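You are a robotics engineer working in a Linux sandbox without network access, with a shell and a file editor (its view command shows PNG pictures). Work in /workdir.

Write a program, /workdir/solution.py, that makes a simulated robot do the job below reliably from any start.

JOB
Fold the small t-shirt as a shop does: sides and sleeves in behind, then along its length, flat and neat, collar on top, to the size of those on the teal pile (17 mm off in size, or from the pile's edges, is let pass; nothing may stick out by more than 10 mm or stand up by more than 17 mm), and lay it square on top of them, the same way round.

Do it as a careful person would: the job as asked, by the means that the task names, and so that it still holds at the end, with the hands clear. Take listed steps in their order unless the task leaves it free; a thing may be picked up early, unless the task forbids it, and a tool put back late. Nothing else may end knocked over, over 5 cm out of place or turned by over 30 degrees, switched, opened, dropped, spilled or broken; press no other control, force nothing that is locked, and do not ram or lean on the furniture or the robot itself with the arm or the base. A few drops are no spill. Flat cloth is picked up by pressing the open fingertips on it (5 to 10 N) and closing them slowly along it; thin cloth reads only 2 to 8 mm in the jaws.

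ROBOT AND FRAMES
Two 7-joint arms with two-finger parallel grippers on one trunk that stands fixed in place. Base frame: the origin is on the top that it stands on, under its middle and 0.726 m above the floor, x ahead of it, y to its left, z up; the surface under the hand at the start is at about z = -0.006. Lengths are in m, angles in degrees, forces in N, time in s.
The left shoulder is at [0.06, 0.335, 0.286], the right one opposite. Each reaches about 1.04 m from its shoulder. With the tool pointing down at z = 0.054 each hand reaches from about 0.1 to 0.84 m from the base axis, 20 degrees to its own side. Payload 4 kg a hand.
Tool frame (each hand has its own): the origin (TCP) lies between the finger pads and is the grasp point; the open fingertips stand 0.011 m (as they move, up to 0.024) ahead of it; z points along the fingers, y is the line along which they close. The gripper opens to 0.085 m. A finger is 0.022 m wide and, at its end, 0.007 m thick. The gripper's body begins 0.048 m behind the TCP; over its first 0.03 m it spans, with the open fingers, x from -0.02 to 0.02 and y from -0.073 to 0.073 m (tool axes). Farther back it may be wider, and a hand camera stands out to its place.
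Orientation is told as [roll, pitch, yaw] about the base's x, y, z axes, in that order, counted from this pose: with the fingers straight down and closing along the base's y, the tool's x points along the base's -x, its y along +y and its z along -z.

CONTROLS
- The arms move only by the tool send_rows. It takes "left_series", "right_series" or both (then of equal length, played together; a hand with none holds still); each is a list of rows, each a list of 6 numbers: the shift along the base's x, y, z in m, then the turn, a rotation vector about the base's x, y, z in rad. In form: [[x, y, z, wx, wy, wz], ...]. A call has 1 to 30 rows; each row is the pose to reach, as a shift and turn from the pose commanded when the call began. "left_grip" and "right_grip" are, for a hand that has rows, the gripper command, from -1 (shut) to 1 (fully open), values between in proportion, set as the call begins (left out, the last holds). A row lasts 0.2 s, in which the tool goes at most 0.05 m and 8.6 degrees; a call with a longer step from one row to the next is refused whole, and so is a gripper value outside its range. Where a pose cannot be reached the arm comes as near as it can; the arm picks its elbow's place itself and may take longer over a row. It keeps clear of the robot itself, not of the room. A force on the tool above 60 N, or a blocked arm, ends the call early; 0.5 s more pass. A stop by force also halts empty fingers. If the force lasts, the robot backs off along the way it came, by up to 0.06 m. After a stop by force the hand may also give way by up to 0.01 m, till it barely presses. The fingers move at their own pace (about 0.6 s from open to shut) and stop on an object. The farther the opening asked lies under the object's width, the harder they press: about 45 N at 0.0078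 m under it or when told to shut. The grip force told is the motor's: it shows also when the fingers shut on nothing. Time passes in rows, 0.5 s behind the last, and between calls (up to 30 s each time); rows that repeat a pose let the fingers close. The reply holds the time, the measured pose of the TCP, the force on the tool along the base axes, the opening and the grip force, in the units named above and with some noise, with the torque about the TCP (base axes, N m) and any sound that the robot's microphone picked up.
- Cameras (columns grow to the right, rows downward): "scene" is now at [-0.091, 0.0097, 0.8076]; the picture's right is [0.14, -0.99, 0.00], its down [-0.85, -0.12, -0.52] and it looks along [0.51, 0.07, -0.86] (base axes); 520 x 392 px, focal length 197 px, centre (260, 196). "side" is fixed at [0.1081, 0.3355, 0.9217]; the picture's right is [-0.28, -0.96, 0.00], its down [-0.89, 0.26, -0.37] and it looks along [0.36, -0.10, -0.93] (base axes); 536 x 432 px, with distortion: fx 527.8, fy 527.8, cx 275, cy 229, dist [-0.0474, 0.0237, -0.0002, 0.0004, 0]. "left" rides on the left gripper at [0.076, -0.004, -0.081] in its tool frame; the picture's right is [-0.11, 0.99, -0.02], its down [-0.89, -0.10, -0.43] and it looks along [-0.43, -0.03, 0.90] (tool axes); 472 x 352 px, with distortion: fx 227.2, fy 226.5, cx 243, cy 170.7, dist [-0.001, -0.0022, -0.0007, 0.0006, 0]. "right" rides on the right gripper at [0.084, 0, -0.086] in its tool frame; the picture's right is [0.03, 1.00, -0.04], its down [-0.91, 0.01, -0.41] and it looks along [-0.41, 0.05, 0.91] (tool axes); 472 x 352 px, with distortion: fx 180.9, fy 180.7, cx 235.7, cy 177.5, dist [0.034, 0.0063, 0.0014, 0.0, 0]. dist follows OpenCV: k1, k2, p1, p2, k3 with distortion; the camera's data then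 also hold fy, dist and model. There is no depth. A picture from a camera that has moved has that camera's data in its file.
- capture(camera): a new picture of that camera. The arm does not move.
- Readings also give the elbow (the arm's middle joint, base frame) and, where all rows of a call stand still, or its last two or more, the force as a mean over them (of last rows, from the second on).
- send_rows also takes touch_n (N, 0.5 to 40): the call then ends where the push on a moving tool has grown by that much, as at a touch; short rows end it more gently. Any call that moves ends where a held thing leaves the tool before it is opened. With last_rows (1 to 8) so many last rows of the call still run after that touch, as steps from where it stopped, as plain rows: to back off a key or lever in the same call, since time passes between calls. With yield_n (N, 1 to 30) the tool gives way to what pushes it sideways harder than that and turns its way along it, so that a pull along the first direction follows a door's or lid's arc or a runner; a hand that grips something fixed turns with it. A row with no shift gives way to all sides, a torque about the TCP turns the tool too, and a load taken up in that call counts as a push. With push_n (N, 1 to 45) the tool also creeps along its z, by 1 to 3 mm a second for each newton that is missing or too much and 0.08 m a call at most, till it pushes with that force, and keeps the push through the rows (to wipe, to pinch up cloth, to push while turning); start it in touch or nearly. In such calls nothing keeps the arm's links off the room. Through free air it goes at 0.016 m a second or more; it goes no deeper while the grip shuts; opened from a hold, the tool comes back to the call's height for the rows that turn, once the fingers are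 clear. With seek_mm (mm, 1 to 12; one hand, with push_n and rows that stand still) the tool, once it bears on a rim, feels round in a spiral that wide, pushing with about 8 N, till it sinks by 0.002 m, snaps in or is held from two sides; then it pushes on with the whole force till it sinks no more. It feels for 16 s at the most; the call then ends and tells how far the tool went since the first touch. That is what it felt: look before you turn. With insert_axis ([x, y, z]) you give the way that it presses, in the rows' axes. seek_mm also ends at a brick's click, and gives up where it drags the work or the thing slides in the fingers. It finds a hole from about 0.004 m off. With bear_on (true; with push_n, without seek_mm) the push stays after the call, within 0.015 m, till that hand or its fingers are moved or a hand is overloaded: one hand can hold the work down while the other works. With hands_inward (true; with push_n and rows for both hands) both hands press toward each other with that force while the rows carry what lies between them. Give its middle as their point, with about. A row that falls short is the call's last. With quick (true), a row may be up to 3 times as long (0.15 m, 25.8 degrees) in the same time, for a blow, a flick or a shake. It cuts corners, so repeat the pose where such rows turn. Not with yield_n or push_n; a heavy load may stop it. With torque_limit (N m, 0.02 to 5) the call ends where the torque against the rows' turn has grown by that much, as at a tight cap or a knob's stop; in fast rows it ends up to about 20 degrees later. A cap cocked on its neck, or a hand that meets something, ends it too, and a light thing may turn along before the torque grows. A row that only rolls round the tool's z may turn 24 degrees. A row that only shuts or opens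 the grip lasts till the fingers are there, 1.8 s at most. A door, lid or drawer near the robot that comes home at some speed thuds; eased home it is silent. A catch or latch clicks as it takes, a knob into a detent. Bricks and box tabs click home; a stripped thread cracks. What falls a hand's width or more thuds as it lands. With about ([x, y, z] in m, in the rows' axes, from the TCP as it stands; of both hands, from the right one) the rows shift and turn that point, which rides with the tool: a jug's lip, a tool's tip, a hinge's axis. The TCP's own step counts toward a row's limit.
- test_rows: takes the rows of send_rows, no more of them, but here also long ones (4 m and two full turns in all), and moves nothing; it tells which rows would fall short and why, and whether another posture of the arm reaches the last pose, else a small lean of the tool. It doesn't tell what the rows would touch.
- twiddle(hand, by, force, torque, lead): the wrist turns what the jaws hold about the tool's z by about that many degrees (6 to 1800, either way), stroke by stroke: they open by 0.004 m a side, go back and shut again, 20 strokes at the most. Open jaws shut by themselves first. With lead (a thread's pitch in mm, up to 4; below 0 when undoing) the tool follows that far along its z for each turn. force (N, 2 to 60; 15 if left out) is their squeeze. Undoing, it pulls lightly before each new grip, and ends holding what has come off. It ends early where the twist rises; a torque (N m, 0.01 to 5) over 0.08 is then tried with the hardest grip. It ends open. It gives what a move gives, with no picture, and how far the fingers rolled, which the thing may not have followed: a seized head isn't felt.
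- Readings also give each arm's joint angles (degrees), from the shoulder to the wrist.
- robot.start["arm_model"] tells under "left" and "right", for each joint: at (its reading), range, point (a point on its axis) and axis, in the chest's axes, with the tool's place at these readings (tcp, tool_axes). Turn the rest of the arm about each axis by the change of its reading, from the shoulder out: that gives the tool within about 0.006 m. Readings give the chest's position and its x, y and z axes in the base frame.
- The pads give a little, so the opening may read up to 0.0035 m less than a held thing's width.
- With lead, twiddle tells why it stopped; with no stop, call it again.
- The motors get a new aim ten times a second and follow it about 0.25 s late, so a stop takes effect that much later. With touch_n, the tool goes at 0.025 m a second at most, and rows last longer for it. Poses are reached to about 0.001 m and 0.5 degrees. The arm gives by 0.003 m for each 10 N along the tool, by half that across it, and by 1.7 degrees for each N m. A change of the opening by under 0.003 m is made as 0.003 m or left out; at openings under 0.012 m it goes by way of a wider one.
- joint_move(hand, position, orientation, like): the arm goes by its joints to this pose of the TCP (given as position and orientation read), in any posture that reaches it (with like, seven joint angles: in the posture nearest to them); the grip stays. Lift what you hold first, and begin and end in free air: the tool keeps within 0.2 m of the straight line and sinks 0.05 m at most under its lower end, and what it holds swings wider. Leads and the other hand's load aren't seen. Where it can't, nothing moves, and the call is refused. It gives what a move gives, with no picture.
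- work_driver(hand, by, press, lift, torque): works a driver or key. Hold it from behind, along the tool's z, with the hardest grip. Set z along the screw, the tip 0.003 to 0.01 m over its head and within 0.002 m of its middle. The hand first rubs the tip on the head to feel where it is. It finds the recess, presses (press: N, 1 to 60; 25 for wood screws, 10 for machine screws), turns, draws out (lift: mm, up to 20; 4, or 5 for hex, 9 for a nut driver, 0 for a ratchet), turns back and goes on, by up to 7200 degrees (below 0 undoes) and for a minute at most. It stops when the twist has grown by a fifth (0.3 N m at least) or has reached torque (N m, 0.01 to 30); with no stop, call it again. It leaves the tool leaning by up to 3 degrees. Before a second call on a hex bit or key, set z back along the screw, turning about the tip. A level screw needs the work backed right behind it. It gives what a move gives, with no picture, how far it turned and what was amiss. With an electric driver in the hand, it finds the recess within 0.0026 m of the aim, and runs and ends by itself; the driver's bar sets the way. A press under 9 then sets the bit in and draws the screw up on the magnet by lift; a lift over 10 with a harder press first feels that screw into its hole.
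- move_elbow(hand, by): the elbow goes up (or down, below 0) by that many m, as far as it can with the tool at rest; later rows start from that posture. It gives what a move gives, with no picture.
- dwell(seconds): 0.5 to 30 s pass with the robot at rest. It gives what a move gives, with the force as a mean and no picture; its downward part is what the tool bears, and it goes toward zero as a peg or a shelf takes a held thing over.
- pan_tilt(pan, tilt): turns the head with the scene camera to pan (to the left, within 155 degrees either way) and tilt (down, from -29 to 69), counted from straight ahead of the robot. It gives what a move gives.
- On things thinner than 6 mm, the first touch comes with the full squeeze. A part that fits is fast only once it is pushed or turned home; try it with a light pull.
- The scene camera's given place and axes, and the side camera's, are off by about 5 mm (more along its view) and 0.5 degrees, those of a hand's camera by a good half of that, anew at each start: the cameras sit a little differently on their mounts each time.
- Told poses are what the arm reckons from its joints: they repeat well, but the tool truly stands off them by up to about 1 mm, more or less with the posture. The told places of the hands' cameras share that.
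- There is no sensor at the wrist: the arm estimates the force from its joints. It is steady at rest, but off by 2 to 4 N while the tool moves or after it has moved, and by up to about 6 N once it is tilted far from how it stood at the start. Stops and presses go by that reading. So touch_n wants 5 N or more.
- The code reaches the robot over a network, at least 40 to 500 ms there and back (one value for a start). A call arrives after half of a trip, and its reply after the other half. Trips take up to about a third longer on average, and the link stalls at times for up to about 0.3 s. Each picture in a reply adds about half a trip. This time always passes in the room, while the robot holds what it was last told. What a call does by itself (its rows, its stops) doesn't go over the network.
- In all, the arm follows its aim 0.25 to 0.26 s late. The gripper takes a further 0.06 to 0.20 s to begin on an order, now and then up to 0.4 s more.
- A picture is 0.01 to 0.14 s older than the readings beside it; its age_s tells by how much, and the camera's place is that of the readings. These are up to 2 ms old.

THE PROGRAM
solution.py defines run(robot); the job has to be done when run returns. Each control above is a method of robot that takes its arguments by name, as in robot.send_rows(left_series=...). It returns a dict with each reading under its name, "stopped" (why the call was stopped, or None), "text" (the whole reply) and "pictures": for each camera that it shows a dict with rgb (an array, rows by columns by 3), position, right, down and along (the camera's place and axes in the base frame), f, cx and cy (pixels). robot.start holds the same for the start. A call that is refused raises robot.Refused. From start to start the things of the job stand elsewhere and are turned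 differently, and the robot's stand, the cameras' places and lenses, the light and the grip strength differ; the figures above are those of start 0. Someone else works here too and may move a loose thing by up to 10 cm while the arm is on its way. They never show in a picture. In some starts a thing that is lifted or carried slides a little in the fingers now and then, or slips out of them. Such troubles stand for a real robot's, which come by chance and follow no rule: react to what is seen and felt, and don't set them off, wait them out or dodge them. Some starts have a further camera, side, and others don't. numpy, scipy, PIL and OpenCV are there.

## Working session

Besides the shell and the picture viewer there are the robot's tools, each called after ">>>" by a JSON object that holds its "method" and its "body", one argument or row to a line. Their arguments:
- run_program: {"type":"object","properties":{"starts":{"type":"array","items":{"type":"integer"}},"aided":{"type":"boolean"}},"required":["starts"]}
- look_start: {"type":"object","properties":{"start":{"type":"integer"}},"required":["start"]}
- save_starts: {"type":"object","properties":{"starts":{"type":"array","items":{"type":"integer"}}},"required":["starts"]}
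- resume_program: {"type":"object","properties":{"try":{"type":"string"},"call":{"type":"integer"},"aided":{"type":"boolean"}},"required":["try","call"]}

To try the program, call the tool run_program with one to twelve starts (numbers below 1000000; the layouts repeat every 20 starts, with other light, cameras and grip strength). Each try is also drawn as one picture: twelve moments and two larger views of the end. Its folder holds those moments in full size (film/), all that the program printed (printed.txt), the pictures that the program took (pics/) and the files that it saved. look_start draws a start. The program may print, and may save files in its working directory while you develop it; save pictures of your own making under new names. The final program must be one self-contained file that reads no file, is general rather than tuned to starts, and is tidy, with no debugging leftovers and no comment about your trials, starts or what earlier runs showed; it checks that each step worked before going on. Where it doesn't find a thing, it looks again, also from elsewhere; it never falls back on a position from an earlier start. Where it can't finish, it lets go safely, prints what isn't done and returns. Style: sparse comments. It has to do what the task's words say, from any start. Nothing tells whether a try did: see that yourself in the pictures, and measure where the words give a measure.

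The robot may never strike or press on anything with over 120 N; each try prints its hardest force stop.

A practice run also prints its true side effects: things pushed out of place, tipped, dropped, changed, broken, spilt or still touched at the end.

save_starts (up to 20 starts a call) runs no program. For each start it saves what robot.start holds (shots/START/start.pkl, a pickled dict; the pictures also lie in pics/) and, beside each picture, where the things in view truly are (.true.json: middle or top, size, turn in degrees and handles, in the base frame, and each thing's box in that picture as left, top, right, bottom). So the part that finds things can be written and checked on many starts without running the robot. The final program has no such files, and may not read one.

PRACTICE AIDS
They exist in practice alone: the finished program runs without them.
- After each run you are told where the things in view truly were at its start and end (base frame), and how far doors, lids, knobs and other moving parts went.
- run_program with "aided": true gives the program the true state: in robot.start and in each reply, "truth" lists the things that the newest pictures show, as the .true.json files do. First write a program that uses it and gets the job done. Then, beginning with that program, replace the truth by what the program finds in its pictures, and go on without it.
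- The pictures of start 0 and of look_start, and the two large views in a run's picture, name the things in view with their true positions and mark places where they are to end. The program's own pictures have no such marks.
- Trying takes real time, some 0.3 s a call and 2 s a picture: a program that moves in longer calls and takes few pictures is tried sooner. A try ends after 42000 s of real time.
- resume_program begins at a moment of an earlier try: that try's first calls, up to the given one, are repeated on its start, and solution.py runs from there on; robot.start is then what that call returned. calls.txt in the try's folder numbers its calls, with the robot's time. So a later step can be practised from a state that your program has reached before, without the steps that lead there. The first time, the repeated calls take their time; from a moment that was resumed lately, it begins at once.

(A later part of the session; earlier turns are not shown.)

>>> {"method": "run_program", "body": {
  "starts": [17,6,26,37,3,4,9,16],
  "aided": true
}}

```text
start 17: the program ran to its end; ended at 163 s after 81 calls; force stops 0; side effects: none; picture: runs/011_start17/film.png
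truly, at the start (base frame, m): small t-shirt middle [0.411, -0.018, 0.004], its own corners (two of the hem, then the upper outer ends) [[0.166, -0.165, 0.003], [0.194, 0.167, 0.004], [0.547, 0.223, 0.005], [0.504, -0.28, 0.005]], the middle of its top edge [0.613, -0.035, 0.003], 100% lying open; folded t-shirt middle [0.386, -0.479, 0.027]; easter banner middle [0.447, 0.35, 0.071], turned -97.0 degrees; folded t-shirt middle [0.384, -0.487, 0.007]; dark red mat middle [0.378, -0.007, 0.0], turned -97.0 degrees; banner block middle [0.45, 0.378, 0.01], turned -97.0 degrees; plaster lamb middle [0.33, 0.391, 0.038], turned -176.0 degrees
truly, at the end (base frame, m): small t-shirt middle [0.369, -0.353, 0.026], its own corners (two of the hem, then the upper outer ends) [[0.35, -0.494, 0.069], [0.407, -0.548, 0.051], [0.418, -0.254, 0.021], [0.302, -0.268, 0.017]], the middle of its top edge [0.362, -0.172, 0.005], 41% lying open; folded t-shirt middle [0.387, -0.48, 0.027]; folded t-shirt middle [0.384, -0.487, 0.007]; easter banner middle [0.447, 0.35, 0.071], turned -97.0 degrees; banner block middle [0.45, 0.378, 0.01], turned -97.0 degrees; plaster lamb middle [0.33, 0.391, 0.038], turned -176.0 degrees; dark red mat middle [0.378, -0.007, 0.0], turned -97.0 degrees; checked napkin middle [0.645, 0.441, 0.009], its own corners [[0.565, 0.57, -0.002], [0.542, 0.356, -0.002], [0.72, 0.302, -0.002], [0.742, 0.536, -0.002]], 48% lying open; square basket middle [0.403, 0.566, 0.013], turned -95.0 degrees

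start 6: the program ran to its end; ended at 158 s after 80 calls; force stops 0; side effects: none; picture: runs/011_start6/film.png
truly, at the start (base frame, m): small t-shirt middle [0.434, -0.099, -0.001], its own corners (two of the hem, then the upper outer ends) [[0.208, -0.273, -0.002], [0.196, 0.059, -0.001], [0.539, 0.157, -0.001], [0.557, -0.347, -0.001]], the middle of its top edge [0.636, -0.092, -0.002], 100% lying open; easter banner middle [0.476, 0.307, 0.066], turned -91.0 degrees; dark red mat middle [0.412, -0.078, -0.005], turned -93.0 degrees; banner block middle [0.477, 0.335, 0.005], turned -91.0 degrees; folded t-shirt middle [0.315, -0.518, 0.022]; plaster lamb middle [0.309, 0.318, 0.033], turned -167.0 degrees; folded t-shirt middle [0.321, -0.524, 0.002]; checked napkin middle [0.629, 0.393, 0.004], its own corners [[0.542, 0.517, -0.007], [0.531, 0.301, -0.007], [0.712, 0.258, -0.007], [0.72, 0.493, -0.007]], 48% lying open
truly, at the end (base frame, m): small t-shirt middle [0.295, -0.518, 0.048], its own corners (two of the hem, then the upper outer ends) [[0.399, -0.505, 0.051], [0.399, -0.533, 0.048], [0.305, -0.468, 0.041], [0.301, -0.577, 0.049]], the middle of its top edge [0.375, -0.515, 0.049], 26% lying open; easter banner middle [0.476, 0.307, 0.066], turned -91.0 degrees; folded t-shirt middle [0.315, -0.518, 0.021]; folded t-shirt middle [0.321, -0.524, 0.002]; banner block middle [0.477, 0.335, 0.005], turned -91.0 degrees; plaster lamb middle [0.309, 0.318, 0.033], turned -167.0 degrees; checked napkin middle [0.629, 0.393, 0.004], its own corners [[0.542, 0.517, -0.007], [0.531, 0.301, -0.007], [0.712, 0.258, -0.007], [0.72, 0.493, -0.007]], 48% lying open; square basket middle [0.387, 0.508, 0.008], turned -80.0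 degrees; dark red mat middle [0.412, -0.078, -0.005], turned -93.0 degrees

start 26: the program ran to its end; ended at 116 s after 47 calls; force stops 0; side effects: gift tee is still touched; picture: runs/011_start26/film.png
truly, at the start (base frame, m): small t-shirt middle [0.434, -0.099, -0.001], its own corners (two of the hem, then the upper outer ends) [[0.208, -0.273, -0.002], [0.196, 0.059, -0.001], [0.539, 0.157, -0.001], [0.557, -0.347, -0.001]], the middle of its top edge [0.636, -0.092, -0.002], 100% lying open; easter banner middle [0.476, 0.307, 0.066], turned -91.0 degrees; dark red mat middle [0.412, -0.078, -0.005], turned -93.0 degrees; folded t-shirt middle [0.315, -0.518, 0.022]; folded t-shirt middle [0.321, -0.524, 0.002]; banner block middle [0.477, 0.335, 0.005], turned -91.0 degrees; plaster lamb middle [0.309, 0.318, 0.033], turned -167.0 degrees
truly, at the end (base frame, m): small t-shirt middle [0.522, -0.104, 0.009], its own corners (two of the hem, then the upper outer ends) [[0.629, -0.116, 0.016], [0.624, -0.084, 0.002], [0.548, -0.171, 0.01], [0.536, -0.055, 0.01]], the middle of its top edge [0.634, -0.094, -0.002], 25% lying open; dark red mat middle [0.412, -0.078, -0.005], turned -93.0 degrees; easter banner middle [0.476, 0.307, 0.066], turned -91.0 degrees; banner block middle [0.477, 0.335, 0.005], turned -91.0 degrees; checked napkin middle [0.629, 0.393, 0.004], its own corners [[0.542, 0.517, -0.007], [0.531, 0.301, -0.007], [0.712, 0.258, -0.007], [0.72, 0.493, -0.007]], 48% lying open
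FAILED ['fold the shirt along its length'] Slipped('the cloth slipped out of the fingers')

start 37: the program ran to its end; ended at 51 s after 25 calls; force stops 0; side effects: gift tee is still touched; picture: runs/011_start37/film.png
truly, at the start (base frame, m): small t-shirt middle [0.411, -0.019, 0.004], its own corners (two of the hem, then the upper outer ends) [[0.166, -0.165, 0.003], [0.194, 0.167, 0.004], [0.547, 0.223, 0.005], [0.504, -0.28, 0.005]], the middle of its top edge [0.613, -0.036, 0.003], 100% lying open; easter banner middle [0.447, 0.35, 0.071], turned -97.0 degrees; banner block middle [0.45, 0.377, 0.01], turned -97.0 degrees; dark red mat middle [0.378, -0.007, 0.0], turned -97.0 degrees; folded t-shirt middle [0.386, -0.479, 0.027]; plaster lamb middle [0.33, 0.39, 0.038], turned -176.0 degrees; folded t-shirt middle [0.384, -0.487, 0.007]; checked napkin middle [0.645, 0.441, 0.009], its own corners [[0.565, 0.57, -0.002], [0.542, 0.355, -0.002], [0.72, 0.301, -0.002], [0.742, 0.536, -0.002]], 48% lying open
truly, at the end (base frame, m): small t-shirt middle [0.413, 0.018, 0.007], its own corners (two of the hem, then the upper outer ends) [[0.184, -0.004, 0.008], [0.194, 0.167, 0.004], [0.547, 0.223, 0.005], [0.527, 0.005, 0.026]], the middle of its top edge [0.611, -0.037, 0.003], 77% lying open; dark red mat middle [0.378, -0.007, 0.0], turned -97.0 degrees; easter banner middle [0.447, 0.35, 0.071], turned -97.0 degrees; banner block middle [0.45, 0.377, 0.01], turned -97.0 degrees; plaster lamb middle [0.33, 0.39, 0.038], turned -176.0 degrees; checked napkin middle [0.645, 0.441, 0.009], its own corners [[0.565, 0.57, -0.002], [0.542, 0.355, -0.002], [0.72, 0.301, -0.002], [0.742, 0.536, -0.002]], 48% lying open
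FAILED ['fold the right side in'] Slipped('the cloth slipped out of the fingers')

start 3: the program ran to its end; ended at 182 s after 89 calls; force stops 0; side effects: none; picture: runs/011_start3/film.png
truly, at the start (base frame, m): small t-shirt middle [0.478, -0.011, -0.002], its own corners (two of the hem, then the upper outer ends) [[0.267, -0.204, -0.003], [0.228, 0.126, -0.002], [0.561, 0.253, -0.001], [0.621, -0.248, -0.001]], the middle of its top edge [0.678, 0.013, -0.007], 100% lying open; easter banner middle [0.479, 0.365, 0.065], turned -94.0 degrees; banner block middle [0.481, 0.392, 0.004], turned -94.0 degrees; plaster lamb middle [0.316, 0.375, 0.032], turned -180.0 degrees; folded t-shirt middle [0.478, -0.464, 0.021]; folded t-shirt middle [0.486, -0.466, 0.001]; dark red mat middle [0.394, 0.004, -0.006], turned -87.0 degrees; checked napkin middle [0.626, 0.483, 0.003], its own corners [[0.526, 0.597, -0.008], [0.537, 0.382, -0.008], [0.721, 0.357, -0.008], [0.706, 0.592, -0.008]], 48% lying open
truly, at the end (base frame, m): small t-shirt middle [0.479, -0.463, 0.047], its own corners (two of the hem, then the upper outer ends) [[0.561, -0.398, 0.033], [0.569, -0.424, 0.052], [0.469, -0.405, 0.046], [0.523, -0.48, 0.051]], the middle of its top edge [0.565, -0.404, 0.046], 22% lying open; folded t-shirt middle [0.476, -0.466, 0.02]; folded t-shirt middle [0.486, -0.466, 0.001]; easter banner middle [0.479, 0.365, 0.065], turned -94.0 degrees; plaster lamb middle [0.316, 0.375, 0.032], turned -180.0 degrees; banner block middle [0.481, 0.392, 0.004], turned -94.0 degrees; dark red mat middle [0.394, 0.004, -0.006], turned -87.0 degrees; checked napkin middle [0.626, 0.483, 0.003], its own corners [[0.526, 0.597, -0.008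], [0.537, 0.382, -0.008], [0.721, 0.357, -0.008], [0.706, 0.592, -0.008]], 48% lying open; square basket middle [0.376, 0.578, 0.007], turned -91.0 degrees

start 4: the program ran to its end; ended at 60 s after 25 calls; force stops 0; side effects: gift tee is still touched; picture: runs/011_start4/film.png
truly, at the start (base frame, m): small t-shirt middle [0.419, 0.006, -0.002], its own corners (two of the hem, then the upper outer ends) [[0.209, -0.186, -0.002], [0.169, 0.144, -0.002], [0.502, 0.271, -0.001], [0.563, -0.23, -0.001]], the middle of its top edge [0.62, 0.031, -0.002], 100% lying open; easter banner middle [0.422, 0.378, 0.065], turned -92.0 degrees; banner block middle [0.423, 0.406, 0.004], turned -92.0 degrees; plaster lamb middle [0.295, 0.407, 0.032], turned -168.0 degrees; dark red mat middle [0.411, 0.017, -0.006], turned -95.0 degrees; checked napkin middle [0.612, 0.486, 0.003], its own corners [[0.521, 0.607, -0.007], [0.516, 0.391, -0.007], [0.698, 0.353, -0.007], [0.7, 0.588, -0.007]], 48% lying open; folded t-shirt middle [0.399, -0.413, 0.022]; folded t-shirt middle [0.404, -0.42, 0.002]; square basket middle [0.352, 0.587, 0.007], turned -79.0 degrees
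truly, at the end (base frame, m): small t-shirt middle [0.418, 0.011, 0.006], its own corners (two of the hem, then the upper outer ends) [[0.21, -0.185, 0.002], [0.17, 0.144, 0.001], [0.504, 0.27, 0.0], [0.548, -0.125, 0.105]], the middle of its top edge [0.619, 0.029, -0.002], 97% lying open; dark red mat middle [0.411, 0.017, -0.006], turned -95.0 degrees; folded t-shirt middle [0.399, -0.413, 0.022]; folded t-shirt middle [0.404, -0.42, 0.002]
FAILED ['fold the right side in'] Slipped('the cloth slipped out of the fingers')

start 9: the program ran to its end; ended at 149 s after 65 calls; force stops 0; side effects: none; picture: runs/011_start9/film.png
truly, at the start (base frame, m): small t-shirt middle [0.44, -0.026, 0.002], its own corners (two of the hem, then the upper outer ends) [[0.233, -0.222, 0.002], [0.188, 0.108, 0.002], [0.519, 0.24, 0.003], [0.588, -0.26, 0.003]], the middle of its top edge [0.641, 0.002, 0.002], 100% lying open; easter banner middle [0.408, 0.342, 0.069], turned -87.0 degrees; dark red mat middle [0.41, -0.02, -0.002], turned -83.0 degrees; banner block middle [0.407, 0.369, 0.008], turned -87.0 degrees; plaster lamb middle [0.26, 0.344, 0.036], turned -174.0 degrees; folded t-shirt middle [0.428, -0.484, 0.026]; folded t-shirt middle [0.431, -0.492, 0.006]
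truly, at the end (base frame, m): small t-shirt middle [0.528, -0.014, 0.013], its own corners (two of the hem, then the upper outer ends) [[0.632, -0.007, 0.007], [0.633, 0.006, 0.004], [0.559, -0.072, 0.015], [0.537, 0.037, 0.014]], the middle of its top edge [0.638, 0.0, 0.002], 25% lying open; dark red mat middle [0.41, -0.02, -0.002], turned -83.0 degrees; easter banner middle [0.408, 0.342, 0.069], turned -87.0 degrees; banner block middle [0.407, 0.369, 0.008], turned -87.0 degrees; plaster lamb middle [0.26, 0.344, 0.036], turned -174.0 degrees; checked napkin middle [0.565, 0.469, 0.007], its own corners [[0.459, 0.578, -0.003], [0.482, 0.363, -0.003], [0.667, 0.348, -0.003], [0.639, 0.582, -0.003]], 48% lying open; square basket middle [0.312, 0.558, 0.011], turned -80.0 degrees
FAILED ['lay it on the pile'] GiveUp('the folded shirt could not be picked up')

start 16: the program ran to its end; ended at 180 s after 88 calls; force stops 0; side effects: none; picture: runs/011_start16/film.png
truly, at the start (base frame, m): small t-shirt middle [0.47, -0.027, -0.002], its own corners (two of the hem, then the upper outer ends) [[0.265, -0.226, -0.003], [0.216, 0.103, -0.002], [0.545, 0.24, -0.002], [0.621, -0.259, -0.002]], the middle of its top edge [0.67, 0.003, -0.003], 100% lying open; easter banner middle [0.432, 0.375, 0.065], turned -88.0 degrees; banner block middle [0.431, 0.402, 0.004], turned -88.0 degrees; folded t-shirt middle [0.498, -0.445, 0.021]; folded t-shirt middle [0.496, -0.453, 0.001]; plaster lamb middle [0.31, 0.392, 0.032], turned -163.0 degrees; dark red mat middle [0.419, 0.007, -0.006], turned -86.0 degrees; checked napkin middle [0.604, 0.492, 0.003], its own corners [[0.503, 0.605, -0.008], [0.517, 0.389, -0.008], [0.701,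 0.367, -0.008], [0.683, 0.601, -0.008]], 48% lying open
truly, at the end (base frame, m): small t-shirt middle [0.492, -0.435, 0.044], its own corners (two of the hem, then the upper outer ends) [[0.574, -0.511, 0.038], [0.524, -0.528, 0.043], [0.56, -0.427, 0.05], [0.457, -0.484, 0.044]], the middle of its top edge [0.546, -0.535, 0.033], 25% lying open; folded t-shirt middle [0.498, -0.443, 0.02]; folded t-shirt middle [0.496, -0.453, 0.001]; easter banner middle [0.432, 0.375, 0.065], turned -88.0 degrees; banner block middle [0.431, 0.402, 0.004], turned -88.0 degrees; plaster lamb middle [0.31, 0.392, 0.032], turned -163.0 degrees; dark red mat middle [0.419, 0.007, -0.006], turned -86.0 degrees; checked napkin middle [0.604, 0.492, 0.003], its own corners [[0.503, 0.605, -0.008], [0.517, 0.389, -0.008], [0.701, 0.367, -0.008], [0.683, 0.601, -0.008]], 48% lying open; square basket middle [0.362, 0.571, 0.007], turned -87.0 degrees
```

```bash
cd /workdir && ls runs | tail -12 && python3 dev/ev.py 011
```

```text
009_start5
009_start9
010_start1
010_start15
011_start16
011_start17
011_start26
011_start3
011_start37
011_start4
011_start6
011_start9
== 3 {'LAY_OVER': 0.06} T 181 pinches 5
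   pile [180, 219, 32] bundle [185, 229] tops [26, 37] over f/c/l/r [-6, 18, 2, 2] duck [114, -9] H50/98 [44, 60]
   true c [111, -2] corners [[41, 89], [24, -87], [214, 66], [211, -73]] neck [215, 6] hem [[214, 13], [208, -13]] top/mean [57, 19] pile c [[106, -3]]
== 4 {'FOLD_INSIDE': 0.068, 'HOLD_DEPTH': 0.06} T 59 pinches 1
    NOTE 25 fold_side/trace ['stopped in row 5 (left hand): the held thing left the tool; the commanded pose is now the measured one']
    <run_path>.Slipped: the cloth slipped out of the fingers
== 6 {'HOLD': 'collar', 'FOLD_INSIDE': 0.05, 'HOLD_DEPTH': 0.04, 'LAY_OVER': 0.0} T 157 pinches 4
   pile [180, 220, 29] bundle [179, 234] tops [25, 41] over f/c/l/r [17, 6, -3, 6] duck None H50/98 [40, 64]
   true c [91, -4] corners [[0, 80], [4, -84], [221, 64], [217, -54]] neck [171, 2] hem [[194, 14], [196, -14]] top/mean [67, 22] pile c [[111, -3]]
== 9 {'LAY_OVER': 0.05, 'LAY_MID': (0.09, 0.06), 'HEM_HALF': -0.016} T 149 pinches 6
    <run_path>.GiveUp: the folded shirt could not be picked up
== 16 {'LAY_TILT': 35, 'LAY_OVER': 0.04, 'FOLD_INSIDE': 0.06, 'HOLD_DEPTH': 0.052} T 179 pinches 5
   pile [180, 217, 28] bundle [174, 231] tops [24, 43] over f/c/l/r [2, 14, -2, -2] duck [95, 1] H50/98 [36, 48]
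   true c [99, -3] corners [[8, 80], [12, -83], [215, 75], [212, -83]] neck [213, -3] hem [[205, 33], [196, -19]] top/mean [50, 20] pile c [[109, -1]]
== 17 {'HOLD': 'collar', 'FOLD_INSIDE': 0.04, 'HOLD_DEPTH': 0.03, 'LAY_OVER': 0.0} T 163 pinches 4
   pile [180, 218, 29] bundle [177, 233] tops [26, 38] over f/c/l/r [85, -2, 45, -3] duck None H50/98 [23, 53]
   true c [-6, 49] corners [[-123, 203], [-204, 60], [198, 10], [181, -73]] neck [-164, 137] hem [[105, -41], [181, -20]] top/mean [50, -5] pile c [[112, -2]]
== 26 {'HOLD': 'collar', 'FOLD_INSIDE': 0.065, 'HOLD_DEPTH': 0.055, 'LAY_OVER': 0.0} T 115 pinches 3
    <run_path>.Slipped: the cloth slipped out of the fingers
== 37 {'HOLD': 'collar', 'FOLD_INSIDE': 0.058, 'HOLD_DEPTH': 0.048, 'LAY_OVER': 0.0, 'HEM_HALF': -0.016} T 51 pinches 1
    <run_path>.Slipped: the cloth slipped out of the fingers
```

```bash
cd /workdir && cat src/a_geom.py src/c_arms.py src/d_job.py src/z_dev.py src/variants.py build.sh
```

```text
"""Folds the small t-shirt and lays it on the pile.

The shirt lies face down. Both hands fold its sides in and bring the hem up to the collar;
the right hand then lifts it by the fold, turns it face up and lays it on the pile.
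"""
import cv2
import numpy as np
from scipy.optimize import least_squares
from scipy.spatial import cKDTree
from scipy.spatial.transform import Rotation as Rot

UP = np.array([0.0, 0.0, 1.0])
TOOL_DOWN = np.diag([-1.0, 1.0, -1.0])
OTHER = {'left': 'right', 'right': 'left'}
SIDE = {'left': 1, 'right': -1}
OPEN = 0.085
TIP = 0.024               # TCP to the ends of the nearly shut fingers
HAND = 0.3335             # wrist to fingertips
REACH = (0.265, 0.705)    # usable distance from shoulder to wrist
FLAT = 0.007              # height of the flat shirt's outline
FOLDED = 0.014            # height of the folded shirt's outline


class GiveUp(Exception):
    """The job cannot go on."""


class Unseen(GiveUp):
    """A picture does not show what is looked for."""


class Slipped(GiveUp):
    """Cloth has left the fingers."""


def unit(v):
    v = np.asarray(v, float)
    return v / np.linalg.norm(v)


def turn(axis, degrees):
    return Rot.from_rotvec(unit(axis) * np.radians(degrees)).as_matrix()


def bearing(v):
    return np.degrees(np.arctan2(v[1], v[0]))


def fractions(n):
    return np.arange(1, n + 1) / n


def tool_axes(x, tilt=0.0, toward=None):
    """Fingers down with the tool's x as given, then tilted about it to point toward a side."""
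    x = unit(x)
    z = unit(x * x[2] - UP)
    if tilt:
        z = turn(x, tilt * np.sign(np.cross(x, z) @ toward)) @ z
    return np.stack([x, np.cross(z, x), z], 1)


class Frame:
    """Level axes on a shirt: u runs toward the collar, v to the left of that."""

    def __init__(self, origin, u):
        self.origin = np.array(origin, float)
        self.u = unit([u[0], u[1], 0.0])
        self.v = np.cross(UP, self.u)

    def at(self, u, v, z=0.0):
        return self.origin + u * self.u + v * self.v + z * UP

    def of(self, points):
        return (points - self.origin) @ self.u, (points - self.origin) @ self.v

    def level(self, z):
        return Frame([*self.origin[:2], z], self.u)


class Arms:
    """Moves the fingertips. A pose is a pair: their place and the tool's axes."""

    def __init__(self, robot):
        self.robot = robot
        self.now = robot.start
        chest = np.array(self.now['chest position'], float)
        self.shoulder = {h: chest + self.now['arm_model'][h]['point'][1] for h in SIDE}

    def pose(self, hand):
        axes = Rot.from_euler('xyz', self.now[hand + '_orientation'], degrees=True).as_matrix() @ TOOL_DOWN
        return np.array(self.now[hand + '_position'], float) + TIP * axes[:, 2], axes

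    def holds(self, hand):
        return 0.0008 < self.now[hand + '_grip_width'] < 0.02 and self.now[hand + '_grasp_force'] > 3

    def reachable(self, hand, wrist):
        """The nearest place that the wrist can take."""
        out = wrist - self.shoulder[hand]
        wrist = self.shoulder[hand] + unit(out) * np.clip(np.linalg.norm(out), *REACH)
        out = (wrist - self.shoulder[OTHER[hand]]) * [1, 1, 0]
        return wrist + unit(out) * max(0.21 - np.linalg.norm(out), 0)

    def leaned(self, hand, tip, axes):
        """The pose with the tool leaning as far as the arm needs to get there."""
        for _ in range(12):
            wrist = self.reachable(hand, tip - HAND * axes[:, 2])
            axes = Rot.from_rotvec(np.cross(axes[:, 2], unit(tip - wrist))).as_matrix() @ axes
        return tip, axes

    def send(self, rows, grips=None, **options):
        for hand, series in rows.items():
            options[hand + '_series'] = [[float(x) for x in row] for row in series]
        for hand, width in (grips or {}).items():
            options[hand + '_grip'] = float(np.clip(2 * width / OPEN - 1, -1, 1))
        self.now = self.robot.send_rows(**options)
        return self.now['stopped']

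    def grip(self, widths):
        self.send({h: [np.zeros(6)] for h in widths}, widths)

    def trace(self, paths, grips=None):
        """Takes the hands through equally many poses, in step."""
        held = [h for h in paths if self.holds(h) and h not in (grips or {})]
        poses = {h: [self.pose(h)] for h in paths}
        for goals in zip(*paths.values()):
            legs = []
            for hand, goal in zip(paths, goals):
                (tip, axes), (start, start_axes) = self.leaned(hand, *goal), poses[hand][-1]
                legs.append((hand, start, start_axes, tip - start, Rot.from_matrix(axes @ start_axes.T).as_rotvec()))
            n = int(max(max(np.linalg.norm(leg[3]) / 0.046, np.linalg.norm(leg[4]) / 0.146) for leg in legs)) + 1
            for hand, start, axes, shift, twist in legs:
                poses[hand] += [(start + shift * t, Rot.from_rotvec(twist * t).as_matrix() @ axes) for t in fractions(n)]
        for first in range(1, len(poses[hand]), 30):
            rows = {}
            for hand in paths:
                start, start_axes = self.pose(hand)
                rows[hand] = [np.r_[tip - start - TIP * (axes - start_axes)[:, 2], Rot.from_matrix(axes @ start_axes.T).as_rotvec()]
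                              for tip, axes in poses[hand][first:first + 30]]
            stopped = self.send(rows, grips)
            if not all(self.holds(h) for h in held):
                raise Slipped('the cloth slipped out of the fingers')
            if stopped:
                raise GiveUp('a move was stopped: %s' % stopped)

    def heading(self, hand, tip, axes):
        """The tool's yaw, counted so that the last joint stays off its stops, and that joint's turn."""
        q = Rot.from_matrix(axes @ TOOL_DOWN.T).as_quat()
        arm = bearing(tip - HAND * axes[:, 2] - self.shoulder[hand])
        bias = 30 * SIDE[hand]
        wound = (np.degrees(2 * np.arctan2(q[2], q[3])) - arm - bias) % 360 - 180 + bias
        return arm + wound + 180, wound

    def travel(self, goals, grips=None, pace=1.0):
        """Goes straight to the poses, turning the way that the wrist allows."""
        legs, n = {}, 1
        for hand, goal in goals.items():
            ends = self.pose(hand), self.leaned(hand, *goal)
            (yaw0, wound), (yaw1, _) = (self.heading(hand, *end) for end in ends)
            joint = -SIDE[hand] * self.now[hand + '_joint angles'][6]
            yaw0 += 360 * round((joint - wound) / 360)
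            a, b = legs[hand] = [np.r_[tip, np.radians(yaw), Rot.from_matrix(axes @ (turn(UP, yaw) @ TOOL_DOWN).T).as_rotvec()]
                                 for (tip, axes), yaw in zip(ends, (yaw0, yaw1))]
            n = max(n, int(max(np.linalg.norm((b - a)[:3]) / 0.045, np.linalg.norm((b - a)[3:]) / 0.135) / pace) + 1)
        times = fractions(n) if pace == 1 else (1 - np.cos(np.pi * fractions(n))) / 2
        self.trace({hand: [(x[:3], Rot.from_rotvec(x[4:]).as_matrix() @ turn(UP, np.degrees(x[3])) @ TOOL_DOWN)
                           for x in a + (b - a) * times[:, None]] for hand, (a, b) in legs.items()}, grips)

    def spread_elbows(self):
        """Swings back an elbow that has drifted toward the other arm."""
        for hand, side in SIDE.items():
            if -50 < self.now[hand + '_joint angles'][2] < 0:
                continue
            tip, axes = self.pose(hand)
            out = tip - HAND * axes[:, 2] - self.shoulder[hand]
            span, upper, lower = np.linalg.norm(out), 0.421, 0.314
            shoulder = np.degrees(np.arccos(out[2] / span) - np.arccos((upper ** 2 + span ** 2 - lower ** 2) / (2 * upper * span)))
            elbow = self.now[hand + '_joint angles'][3]
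            like = [-side * bearing(out) - 14, shoulder, -22, elbow, 10, 180 - shoulder - elbow, -side * self.heading(hand, tip, axes)[1]]
            try:
                self.now = self.robot.joint_move(hand=hand, position=self.now[hand + '_position'],
                                                 orientation=self.now[hand + '_orientation'], like=[float(q) for q in like])
            except self.robot.Refused:
                self.now = self.robot.move_elbow(hand=hand, by=0.1)

    def feel_height(self, hand, point, x):
        self.travel({hand: (np.r_[point[:2], 0.022], tool_axes(x))}, {hand: 0.02})
        for _ in range(5):
            before = self.pose(hand)[0][2]
            stopped = self.send({hand: [[0, 0, -min(0.045 * t, before + 0.025), 0, 0, 0] for t in fractions(30)]}, touch_n=6.0)
            height = self.pose(hand)[0][2]
            if stopped and before - height < 0.0007:
                self.lift([hand], 0.04)
                return height
        raise GiveUp('the mat was not felt')

    def lift(self, hands, by):
        self.trace({h: [(self.pose(h)[0] + by * UP, self.pose(h)[1])] for h in hands})

    def let_go(self, ways, width, wipe):
        """Opens a little and strokes the pinched edge out flat before rising."""
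        self.grip({h: width for h in ways})
        self.trace({h: [(self.pose(h)[0] + way * wipe * t + z * UP, self.pose(h)[1])
                        for t, z in ((0.3, 0), (0.65, 0.002), (1, 0.008), (1, 0.04), (1, 0.08))] for h, way in ways.items()})


class Pinch:
    """A grasp across an edge: one finger holds the cloth down while the other sweeps the edge up to it."""

    def __init__(self, arms, hand, point, outward, x, inside, outside=0.010, tilt=12, thick=0.002):
        self.point, self.outward, self.x = point, outward, x
        self.inside, self.tilt, self.thick = inside, tilt, thick
        self.opening = inside + outside
        self.axes = arms.leaned(hand, point, tool_axes(x, tilt, -outward))[1]

    def pose(self, opening, z):
        slant = -self.axes[:, 2] @ self.outward
        corner = abs(self.axes[2, 1]) * (opening / 2 + 0.007) + abs(self.axes[2, 0]) * 0.011
        cloth = max(0, self.thick - max(slant, 0) * (opening + 0.007)) / 2
        across = opening / 2 * np.sqrt(1 - slant ** 2) - self.inside
        return self.point + self.outward * across + UP * (z + corner + cloth), self.axes


FOLD_INSIDE = 0.05
HOLD_DEPTH = 0.042
LAY_OVER = 0.018
LAY_DROP = 0.007
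LAY_END = 0.018
LAY_TILT = 12
HEM_SHORT = 0.038
HOLD = 'fold'
LAY_MID = None
SHOULDER_HALF = 0.003
HEM_HALF = -0.012
HEM_YAW = 20
HEM_INSIDE = 0.026
SLEEVE_INSIDE = 0.024


class Job:
    def __init__(self, robot):
        self.robot = robot
        self.arms = Arms(robot)
        self.correction = np.zeros(6)
        self.mat = 0.0
        self.left_to_do = ['find the shirt and the pile', 'fold the right side in', 'fold the left side in',
                           'fold the shirt along its length', 'lay it on the pile']
        tip, axes = self.arms.pose('right')
        camera = robot.start['pictures']['right']
        self.lens = axes.T @ (np.array(camera['position']) - tip)
        self.squint = np.degrees(np.arccos(axes[:, 2] @ camera['along']))

    def work(self):
        for step in (self.explore, lambda: self.fold_side(-1), lambda: self.fold_side(1), self.fold_length, self.stack):
            step()
            self.left_to_do.pop(0)

    # Looking

    def snap(self, camera='right'):
        return View(self.robot.capture(camera=camera)['pictures'][camera], self.correction * (camera == 'right'))

    def look(self, tip, x, clear_of=None):
        """A picture from the right hand, with the left one drawn aside if asked."""
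        goals = {'right': (tip, tool_axes(x))}
        if clear_of is not None:
            goals['left'] = np.array([0.42, max(clear_of[1] + 0.34, 0.22), 0.24]), tool_axes(turn(UP, 50)[:, 0])
        self.arms.travel(goals, {h: OPEN for h in goals})
        return self.snap()

    def look_down(self, point, height, x, clear_of=None):
        """A picture with the lens straight above the point and the fingers out of its way."""
        x = x + np.tan(np.radians(self.squint - 11)) * UP
        return self.look(point + height * UP - tool_axes(x) @ self.lens, x, clear_of)

    def outlooks(self):
        yield [View(p) for p in self.robot.start['pictures'].values()]
        for y in (-0.3, 0.0, -0.55):
            yield [self.look(np.array([0.45, y, 0.3]), np.array([1.0, 0, 0]), clear_of=np.array([0.4, 0.15, 0])), self.snap('scene')]
        for pan in (-35, 35):
            self.robot.pan_tilt(pan=pan, tilt=55)
            yield [self.snap('scene')]

    def search(self, name, z, fits):
        for views in self.outlooks():
            found = [p for view in views for p in view.patches(z)
                     if 0.15 < p.middle[0] < 0.75 and abs(p.middle[1]) < 0.8 and fits(p)]
            if found:
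                return max(found, key=lambda p: p.area * p.free.mean()).middle
        raise GiveUp('%s was not found' % name)

    def find_shirt(self, middle):
        """The flat shirt's frame, from the middle of its hem, and its patch."""
        frame = Frame(middle - [0.23, 0, 0], [1, 0, 0])
        for attempt in range(5):
            stand = frame.level(self.mat).at(0.33, -0.02, 0.26 + 0.01 * attempt)
            patch = self.look(stand, frame.u, clear_of=stand).patch_at(frame.level(self.mat).at(0.23, 0, FLAT))
            if patch is None:
                continue
            try:
                frame = flat_frame(patch).level(self.mat)
            except Unseen:
                frame = Frame(patch.middle - 0.23 * frame.u, frame.u)
                continue
            if patch.free.mean() > 0.8:
                return frame, patch
        raise GiveUp('the shirt could not be made out')

    def find_pile(self, middle, x, top=None):
        """The top shirt's frame, width and length."""
        for attempt in range(4):
            height = 0.28 + 0.03 * attempt
            other = self.look_down(middle - 0.09 * np.array([0, np.sign(middle[1]), 0]), height, x) if top is None else None
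            view = self.look_down(middle, height, x)
            found = [p for p in view.patches(middle[2]) if 0.012 < p.area < 0.08 and p.print_place() is not None]
            if not found:
                continue
            patch = max(found, key=lambda p: p.depth(middle))
            off, middle = np.linalg.norm(patch.middle - middle), patch.middle
            if off > 0.035 or patch.free.mean() < 0.85:
                continue
            try:
                z = top_height(view, other, middle) if top is None else top
                frame, width, length = folded_frame(Patch(view, patch.border, z - 0.005))
            except Unseen:
                continue
            return frame.level(z), width, length
        raise GiveUp('the pile could not be made out')

    def explore(self):
        middle = self.search('the shirt', FLAT, lambda p: 0.06 < p.area < 0.3 and p.print_place() is None)
        pile = self.search('the pile', 0.03, lambda p: 0.012 < p.area < 0.09 and p.print_place() is not None)
        shirt, patch = self.find_shirt(middle)
        if abs(bearing(shirt.u)) > 45:
            raise GiveUp('the shirt is turned too far for the arms')
        views = [patch.view, self.look(shirt.at(0.25, -0.13, 0.26), -shirt.v)]
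        self.mat = self.arms.feel_height('right', shirt.at(0.14, -0.2), shirt.u)
        views.append(self.look(shirt.at(0.25, -0.08, 0.15), shirt.v))
        patches = [view.patch_at(shirt.level(self.mat).at(0.23, 0, FLAT)) for view in views]
        if None in patches:
            raise Unseen('the shirt is out of view')
        self.correction = calibrate(patches, self.mat + FLAT)
        main, *others = [Patch(p.view, p.border, p.z) for p in patches]
        self.shirt = flat_frame(main).level(self.mat)
        self.flat = self.shirt.of(np.vstack([main.edge] + [p.edge[~main.view.sees(p.edge)] for p in others]))
        self.collar = self.flat[0].max()
        self.pile, self.width, self.length = self.find_pile(pile, np.array([0, 1.0, 0]))

    def survey(self, v, known):
        """Looks at the whole shirt, and follows it by the part of its first outline that is known to be left."""
        for attempt in range(4):
            stand = self.shirt.at(0.33, v, 0.26 + 0.015 * attempt)
            view = self.look(stand, self.shirt.u, clear_of=stand)
            try:
                frame, gap = follow(view, self.shirt, self.flat[0][known], self.flat[1][known], FLAT)
            except Unseen:
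                continue
            moved = np.linalg.norm(frame.origin - self.shirt.origin)
            if gap < 0.005:
                self.shirt, self.patch = frame, view.patch_at(frame.at(0.2, 0, FLAT))
                if moved < 0.03:
                    recalled = frame.at(self.flat[0][known, None], self.flat[1][known, None], FLAT)
                    return np.vstack([self.patch.edge, recalled[~view.sees(recalled)]])
        raise GiveUp('the shirt no longer lies as it should')

    def unmoved(self, patch, near):
        """Whether the right hand sees the patch's edge where it was."""
        view = self.snap()
        points = patch.edge[np.linalg.norm(patch.edge - near, axis=1) < 0.12]
        points = points[view.sees(points)]
        if len(points) < 60:
            return True
        edges = [p.outline for p in view.patches(patch.z)]
        return bool(edges) and np.percentile(cKDTree(np.vstack(edges)).query(points)[0], 60) < 0.012

    # Handling

    def pinch(self, pinches):
        """Takes hold with every hand given, or with none."""
        arms = self.arms
        arms.travel({h: p.pose(p.opening, 0.05) for h, p in pinches.items()}, {h: p.opening for h, p in pinches.items()})
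        if 'right' in pinches and not self.unmoved(self.patch, pinches['right'].point):
            return False
        arms.trace({h: [p.pose(p.opening, z) for z in (0.03, 0.015, 0.007, 0.003, 0, -0.0015)] for h, p in pinches.items()})
        openings = {h: np.linspace(p.opening, 0.004, 4) for h, p in pinches.items()}
        for k in range(3):
            arms.send({h: [np.r_[p.pose(openings[h][k + 1], 0)[0] - p.pose(openings[h][k], 0)[0], 0, 0, 0]] for h, p in pinches.items()},
                      {h: max(openings[h][k + 1], 0.0125) if k < 2 else 0 for h in pinches})
        if all(arms.holds(h) for h in pinches):
            return True
        arms.let_go({h: p.outward for h, p in pinches.items()}, 0.02, 0.03)
        return False

    def fold_side(self, side):
        """Takes the hem's corner and the sleeve's tip and turns them over onto the back."""
        arms = self.arms
        hem_hand, sleeve_hand = ('left', 'right') if side < 0 else ('right', 'left')
        crease = {hem_hand: self.width / 2 + HEM_HALF, sleeve_hand: self.width / 2 + SHOULDER_HALF}
        for attempt in range(3):
            edge = self.survey(0.015 * side, (self.flat[1] > -0.06) | (side < 0))
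            arms.spread_elbows()
            shirt = self.shirt
            u, v = shirt.of(edge)
            v = side * v
            low = (u > 0.01) & (u < 0.12) & (v > 0.05)
            tip = np.argmax(v + 0.3 * u)
            spots = {hem_hand: (0.02, np.polyval(straight(u[low], v[low]), 0.02) + 0.002), sleeve_hand: (u[tip] + 0.003, v[tip] - 0.007)}
            pinches = {h: Pinch(arms, h, shirt.at(a, side * b), side * shirt.v, shirt.u * (1 if h == sleeve_hand else -1),
                                (0.022 if h == hem_hand else SLEEVE_INSIDE) + 0.003 * attempt) for h, (a, b) in spots.items()}
            if self.pinch(pinches):
                break
        else:
            raise GiveUp('the side could not be picked up')

        def arc(hand, t):
            pinch, (along, edge) = pinches[hand], spots[hand]
            start = edge - pinch.inside
            end = 2 * crease[hand] - edge + (0.018 if hand == hem_hand else 0.032)
            radius = (start - end) / 2
            place = shirt.at(along, side * (end + radius * (1 + np.cos(np.pi * t))),
                             0.8 * (radius + 0.003) * np.sin(np.pi * t) + (0.012 if hand == hem_hand else 0.018) * t)
            return place, tool_axes(pinch.x, (pinch.tilt + 15) * t - pinch.tilt, pinch.outward)

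        arms.trace({h: [arc(h, t) for t in fractions(12)] for h in pinches})
        arms.let_go({h: -p.outward for h, p in pinches.items()}, 0.02, 0.035)

    def fold_length(self):
        """Takes both corners of the hem and lays them on the shoulders."""
        arms = self.arms
        for attempt in range(3):
            edge = self.survey(0.0, abs(self.flat[1]) < 0.075)
            arms.spread_elbows()
            shirt = self.shirt
            strip, width = squared_up(shirt, edge, 0.01, 0.1)
            pinches = {}
            for hand, side in SIDE.items():
                skew = turn(UP, -side * HEM_YAW)
                pinches[hand] = Pinch(arms, hand, strip.at(0.002, side * (width / 2 - 0.022)), -skew @ shirt.u,
                                      side * skew @ shirt.v - 0.05 * UP, HEM_INSIDE + 0.003 * attempt, tilt=10, thick=0.004)
            if self.pinch(pinches):
                break
        else:
            raise GiveUp('the hem could not be picked up')
        u, v = shirt.of(edge)
        chest = v[abs(u - 0.85 * self.collar) < 0.02]
        middle = (np.median(chest[chest > 0]) + np.median(chest[chest < 0])) / 2

        def arc(hand, t):
            side, start = SIDE[hand], arms.pose(hand)[0]
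            end = shirt.at(self.collar - HEM_SHORT, middle + strip.of(start)[1], 0.02)
            place = start + (end - start) * (1 - np.cos(np.pi * t)) / 2 + 0.135 * np.sin(np.pi * t) ** 1.3 * UP
            return place, tool_axes(side * turn(UP, -side * HEM_YAW * (1 - 1.5 * t)) @ shirt.v - 0.05 * UP, 30 * t - 10, -shirt.u)

        arms.trace({h: [arc(h, t) for t in fractions(20)] for h in pinches})
        arms.let_go({h: shirt.u for h in pinches}, 0.024, 0.03)

    def find_bundle(self, middle):
        for attempt in range(4):
            view = self.look(middle + 0.02 * self.shirt.u + (0.17 + 0.03 * attempt) * UP, self.shirt.u, clear_of=middle)
            patch = view.patch_at(middle)
            if patch is None:
                continue
            middle = patch.middle
            if patch.free.mean() > 0.85:
                self.patch = patch
                frame, width, length = folded_frame(patch)
                return frame.level(self.mat), width, length
        raise GiveUp('the folded shirt could not be made out')

    def stack(self):
        """Lifts the shirt by its fold until it hangs, turns it about and lays it down collar first."""
        arms = self.arms
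        middle = self.shirt.at(0.73 * self.collar, 0, FOLDED)
        arms.travel({'right': (middle + 0.2 * UP - 0.05 * self.shirt.v, tool_axes(-self.shirt.v)),
                     'left': (middle + 0.2 * UP + 0.2 * self.shirt.v, tool_axes(self.shirt.v))})
        pile = self.pile = self.find_pile(self.pile.at(self.length / 2, 0), np.array([0, -1.0, 0]), self.pile.origin[2])[0]
        camera_side = np.sign(np.cross(pile.origin - arms.shoulder['right'], pile.u)[2])
        for attempt in range(3):
            bundle, width, length = self.bundle = self.find_bundle(middle)
            u, v = bundle.of(self.patch.edge)
            neck = u[abs(v) < 0.012].max()
            e = 1 if HOLD == 'fold' else -1
            pinch = Pinch(arms, 'right', bundle.at(0 if e > 0 else neck, 0), -e * bundle.u, camera_side * bundle.v, FOLD_INSIDE, outside=0.014, thick=0.008)
            if self.pinch({'right': pinch}):
                break
        else:
            raise GiveUp('the folded shirt could not be picked up')
        start, hang = arms.pose('right')[0], (length if e > 0 else neck) - HOLD_DEPTH
        arms.trace({'right': [(start + e * bundle.u * 0.1 * t ** 1.5 + (hang + 0.085) * t * UP, tool_axes(pinch.x, pinch.tilt * (1 - t), e * bundle.u))
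                              for t in np.sin(np.pi / 2 * fractions(14))]})
        self.peek('hang')
        x = -camera_side * pile.v
        collar = (self.length + length) / 2
        bed = pile if e > 0 else Frame(pile.at(self.length, 0), -pile.u)
        arms.travel({'right': (bed.at(collar + LAY_OVER + 0.04, 0, hang + 0.04), tool_axes(x))}, pace=0.7)

        def upright(tip, tilt):
            for lean in np.arange(tilt, -25, -1.0):
                wrist = tip - HAND * tool_axes(x, lean, bed.u)[:, 2]
                if np.linalg.norm(wrist - arms.shoulder['right']) > REACH[0]:
                    break
            return tip, tool_axes(x, lean, bed.u)

        way = [bed.at(collar + LAY_OVER + 0.04, 0, hang + 0.04), bed.at(collar + LAY_OVER + 0.03, 0, hang + 0.005),
               bed.at(collar + LAY_OVER, 0, hang - LAY_DROP), bed.at(collar - hang, 0, LAY_END)]
        way.insert(3, (way[2] + way[3]) / 2 if LAY_MID is None else bed.at(collar - hang + LAY_MID[0], 0, LAY_MID[1]))
        tips = [a + (b - a) * t for a, b, n in zip(way, way[1:], (3, 4, 10, 10)) for t in fractions(n)]
        path = [upright(tip, LAY_TILT * t) for tip, t in zip(tips, fractions(len(tips)))]
        self.peek('side')
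        arms.trace({'right': path[:14]})
        self.peek('snap')
        arms.trace({'right': path[14:]})
        self.peek('snap')
        arms.grip({'right': 0.022})
        tip, axes = arms.pose('right')
        arms.trace({'right': [(tip - bed.u * d + z * UP, axes) for d, z in ((0.008, 0), (0.016, 0.002), (0.022, 0.01), (0.022, 0.04), (0.022, 0.08))]},
                   {'right': 0.055 if e > 0 else 0.03})
        self.peek('end')
        self.look_down(pile.at(self.length / 2, 0), 0.3, np.array([0, np.sign(x[1]), 0]))

    def peek(self, what):
        arms, pile = self.arms, self.pile
        if what == 'hang':
            return self.snap('scene')
        if what == 'side':
            arms.travel({'left': (np.array([pile.origin[0] + 0.17, max(pile.origin[1] + 0.36, arms.pose('right')[0][1] + 0.28), 0.14]),
                                  turn([1, 0, 0], -55) @ turn(UP, -90) @ TOOL_DOWN)})
        self.snap('left')
        if what == 'end':
            arms.travel({'left': (np.array([0.42, 0.25, 0.24]), tool_axes(turn(UP, 70)[:, 0]))})


def run(robot):
    job = Job(robot)
    try:
        job.work()
    except (GiveUp, robot.Refused) as trouble:
        print('Not done: %s (%s).' % ('; '.join(job.left_to_do), trouble))


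# ---- dev harness ----
import os, re, pickle, traceback, sys
def say(*a):
    with open('log.txt', 'a') as f: print(*a, file=f)
class Spy:
    def __init__(s, r): s.r = r; s.start = r.start; s.Refused = r.Refused; s.n = 0; s.job = None
    def __getattr__(s, name):
        def f(**k):
            r = getattr(s.r, name)(**k); s.n += 1; s.last = r
            tag = '/'.join(x.name for x in traceback.extract_stack()[:-1] if x.filename == Job.work.__code__.co_filename and x.name not in ('run', 'work', '<lambda>', 'send', 'snap', 'plain_run', 'f'))
            if name == 'capture':
                pickle.dump((r['pictures'][k['camera']], s.job.correction, r.get('truth'), tag), open(f'c{s.n:03d}.pkl', 'wb'))
                t = [o for o in r.get('truth') or [] if o['name'] == 'small t-shirt']
                say(f"[{s.n}] SNAP {k['camera']} {tag}", *([t[0]['centre'], t[0]['top_z']] if t else []))
                return r
            odd = [l for l in r['text'].split('\n') if not l.startswith(('left_', 'right_', 'chest', 'head', 'clock', 'left joints', 'right joints', 'pictures'))]
            if odd and 'touch_n' not in k: say('NOTE', s.n, tag, odd)
            for h in SIDE:
                if h + '_series' in k or k.get('hand') == h:
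                    say(f"[{s.n}] t={r['clock']:.1f} {tag} {h[0]} p={r[h+'_position']} o={r[h+'_orientation']} F={r[h+'_contact_force']} w={r[h+'_grip_width']} g={r[h+'_grasp_force']} q={np.round(r[h+'_joint angles']).astype(int).tolist()} {(r['stopped'] or '')[:30]}")
            return r
        return f
def run(robot):
    s = int(re.search(r'start(\d+)', os.getcwd()).group(1)); var = VARIANTS.get(s, {}); globals().update(var); say('VAR', var)
    spy = Spy(robot); job = spy.job = Job(spy); pickle.dump(robot.start, open('start.pk', 'wb'))
    if 'HOOK' in var: globals()[var['HOOK']](job, spy)
    try:
        job.work()
        x = job.arms.pose('right')[1][:, 0]; x = unit(x * [1, 1, 0])
        for d in ([0.06, 0, 0], [0, 0.06, 0]): job.look_down(job.pile.at(job.length / 2, 0) + d, 0.27, x)
    except Exception as e:
        say(traceback.format_exc()); print('FAILED', job.left_to_do[:1], repr(e)[:100])
    def plain(v): return ('F', v.origin, v.u) if isinstance(v, Frame) else tuple(map(plain, v)) if isinstance(v, tuple) else v
    pickle.dump({k: plain(v) for k, v in vars(job).items() if k in ('correction', 'mat', 'pile', 'width', 'length', 'shirt', 'collar', 'bundle')}, open('job.pk', 'wb'))
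VARIANTS = {
 17: dict(HOLD='collar', FOLD_INSIDE=0.04, HOLD_DEPTH=0.03, LAY_OVER=0.0), 6: dict(HOLD='collar', FOLD_INSIDE=0.05, HOLD_DEPTH=0.04, LAY_OVER=0.0),
 26: dict(HOLD='collar', FOLD_INSIDE=0.065, HOLD_DEPTH=0.055, LAY_OVER=0.0), 37: dict(HOLD='collar', FOLD_INSIDE=0.058, HOLD_DEPTH=0.048, LAY_OVER=0.0, HEM_HALF=-0.016),
 3: dict(LAY_OVER=0.06), 4: dict(FOLD_INSIDE=0.068, HOLD_DEPTH=0.06), 9: dict(LAY_OVER=0.05, LAY_MID=(0.09, 0.06), HEM_HALF=-0.016),
 16: dict(LAY_TILT=35, LAY_OVER=0.04, FOLD_INSIDE=0.06, HOLD_DEPTH=0.052),
}
cd /workdir; cat src/a_geom.py src/b_vision.py src/c_arms.py src/d_job.py > solution.py
[ "$1" = final ] || cat src/z_dev.py src/variants.py >> solution.py
python3 -m pyflakes solution.py 2>/dev/null; true
```

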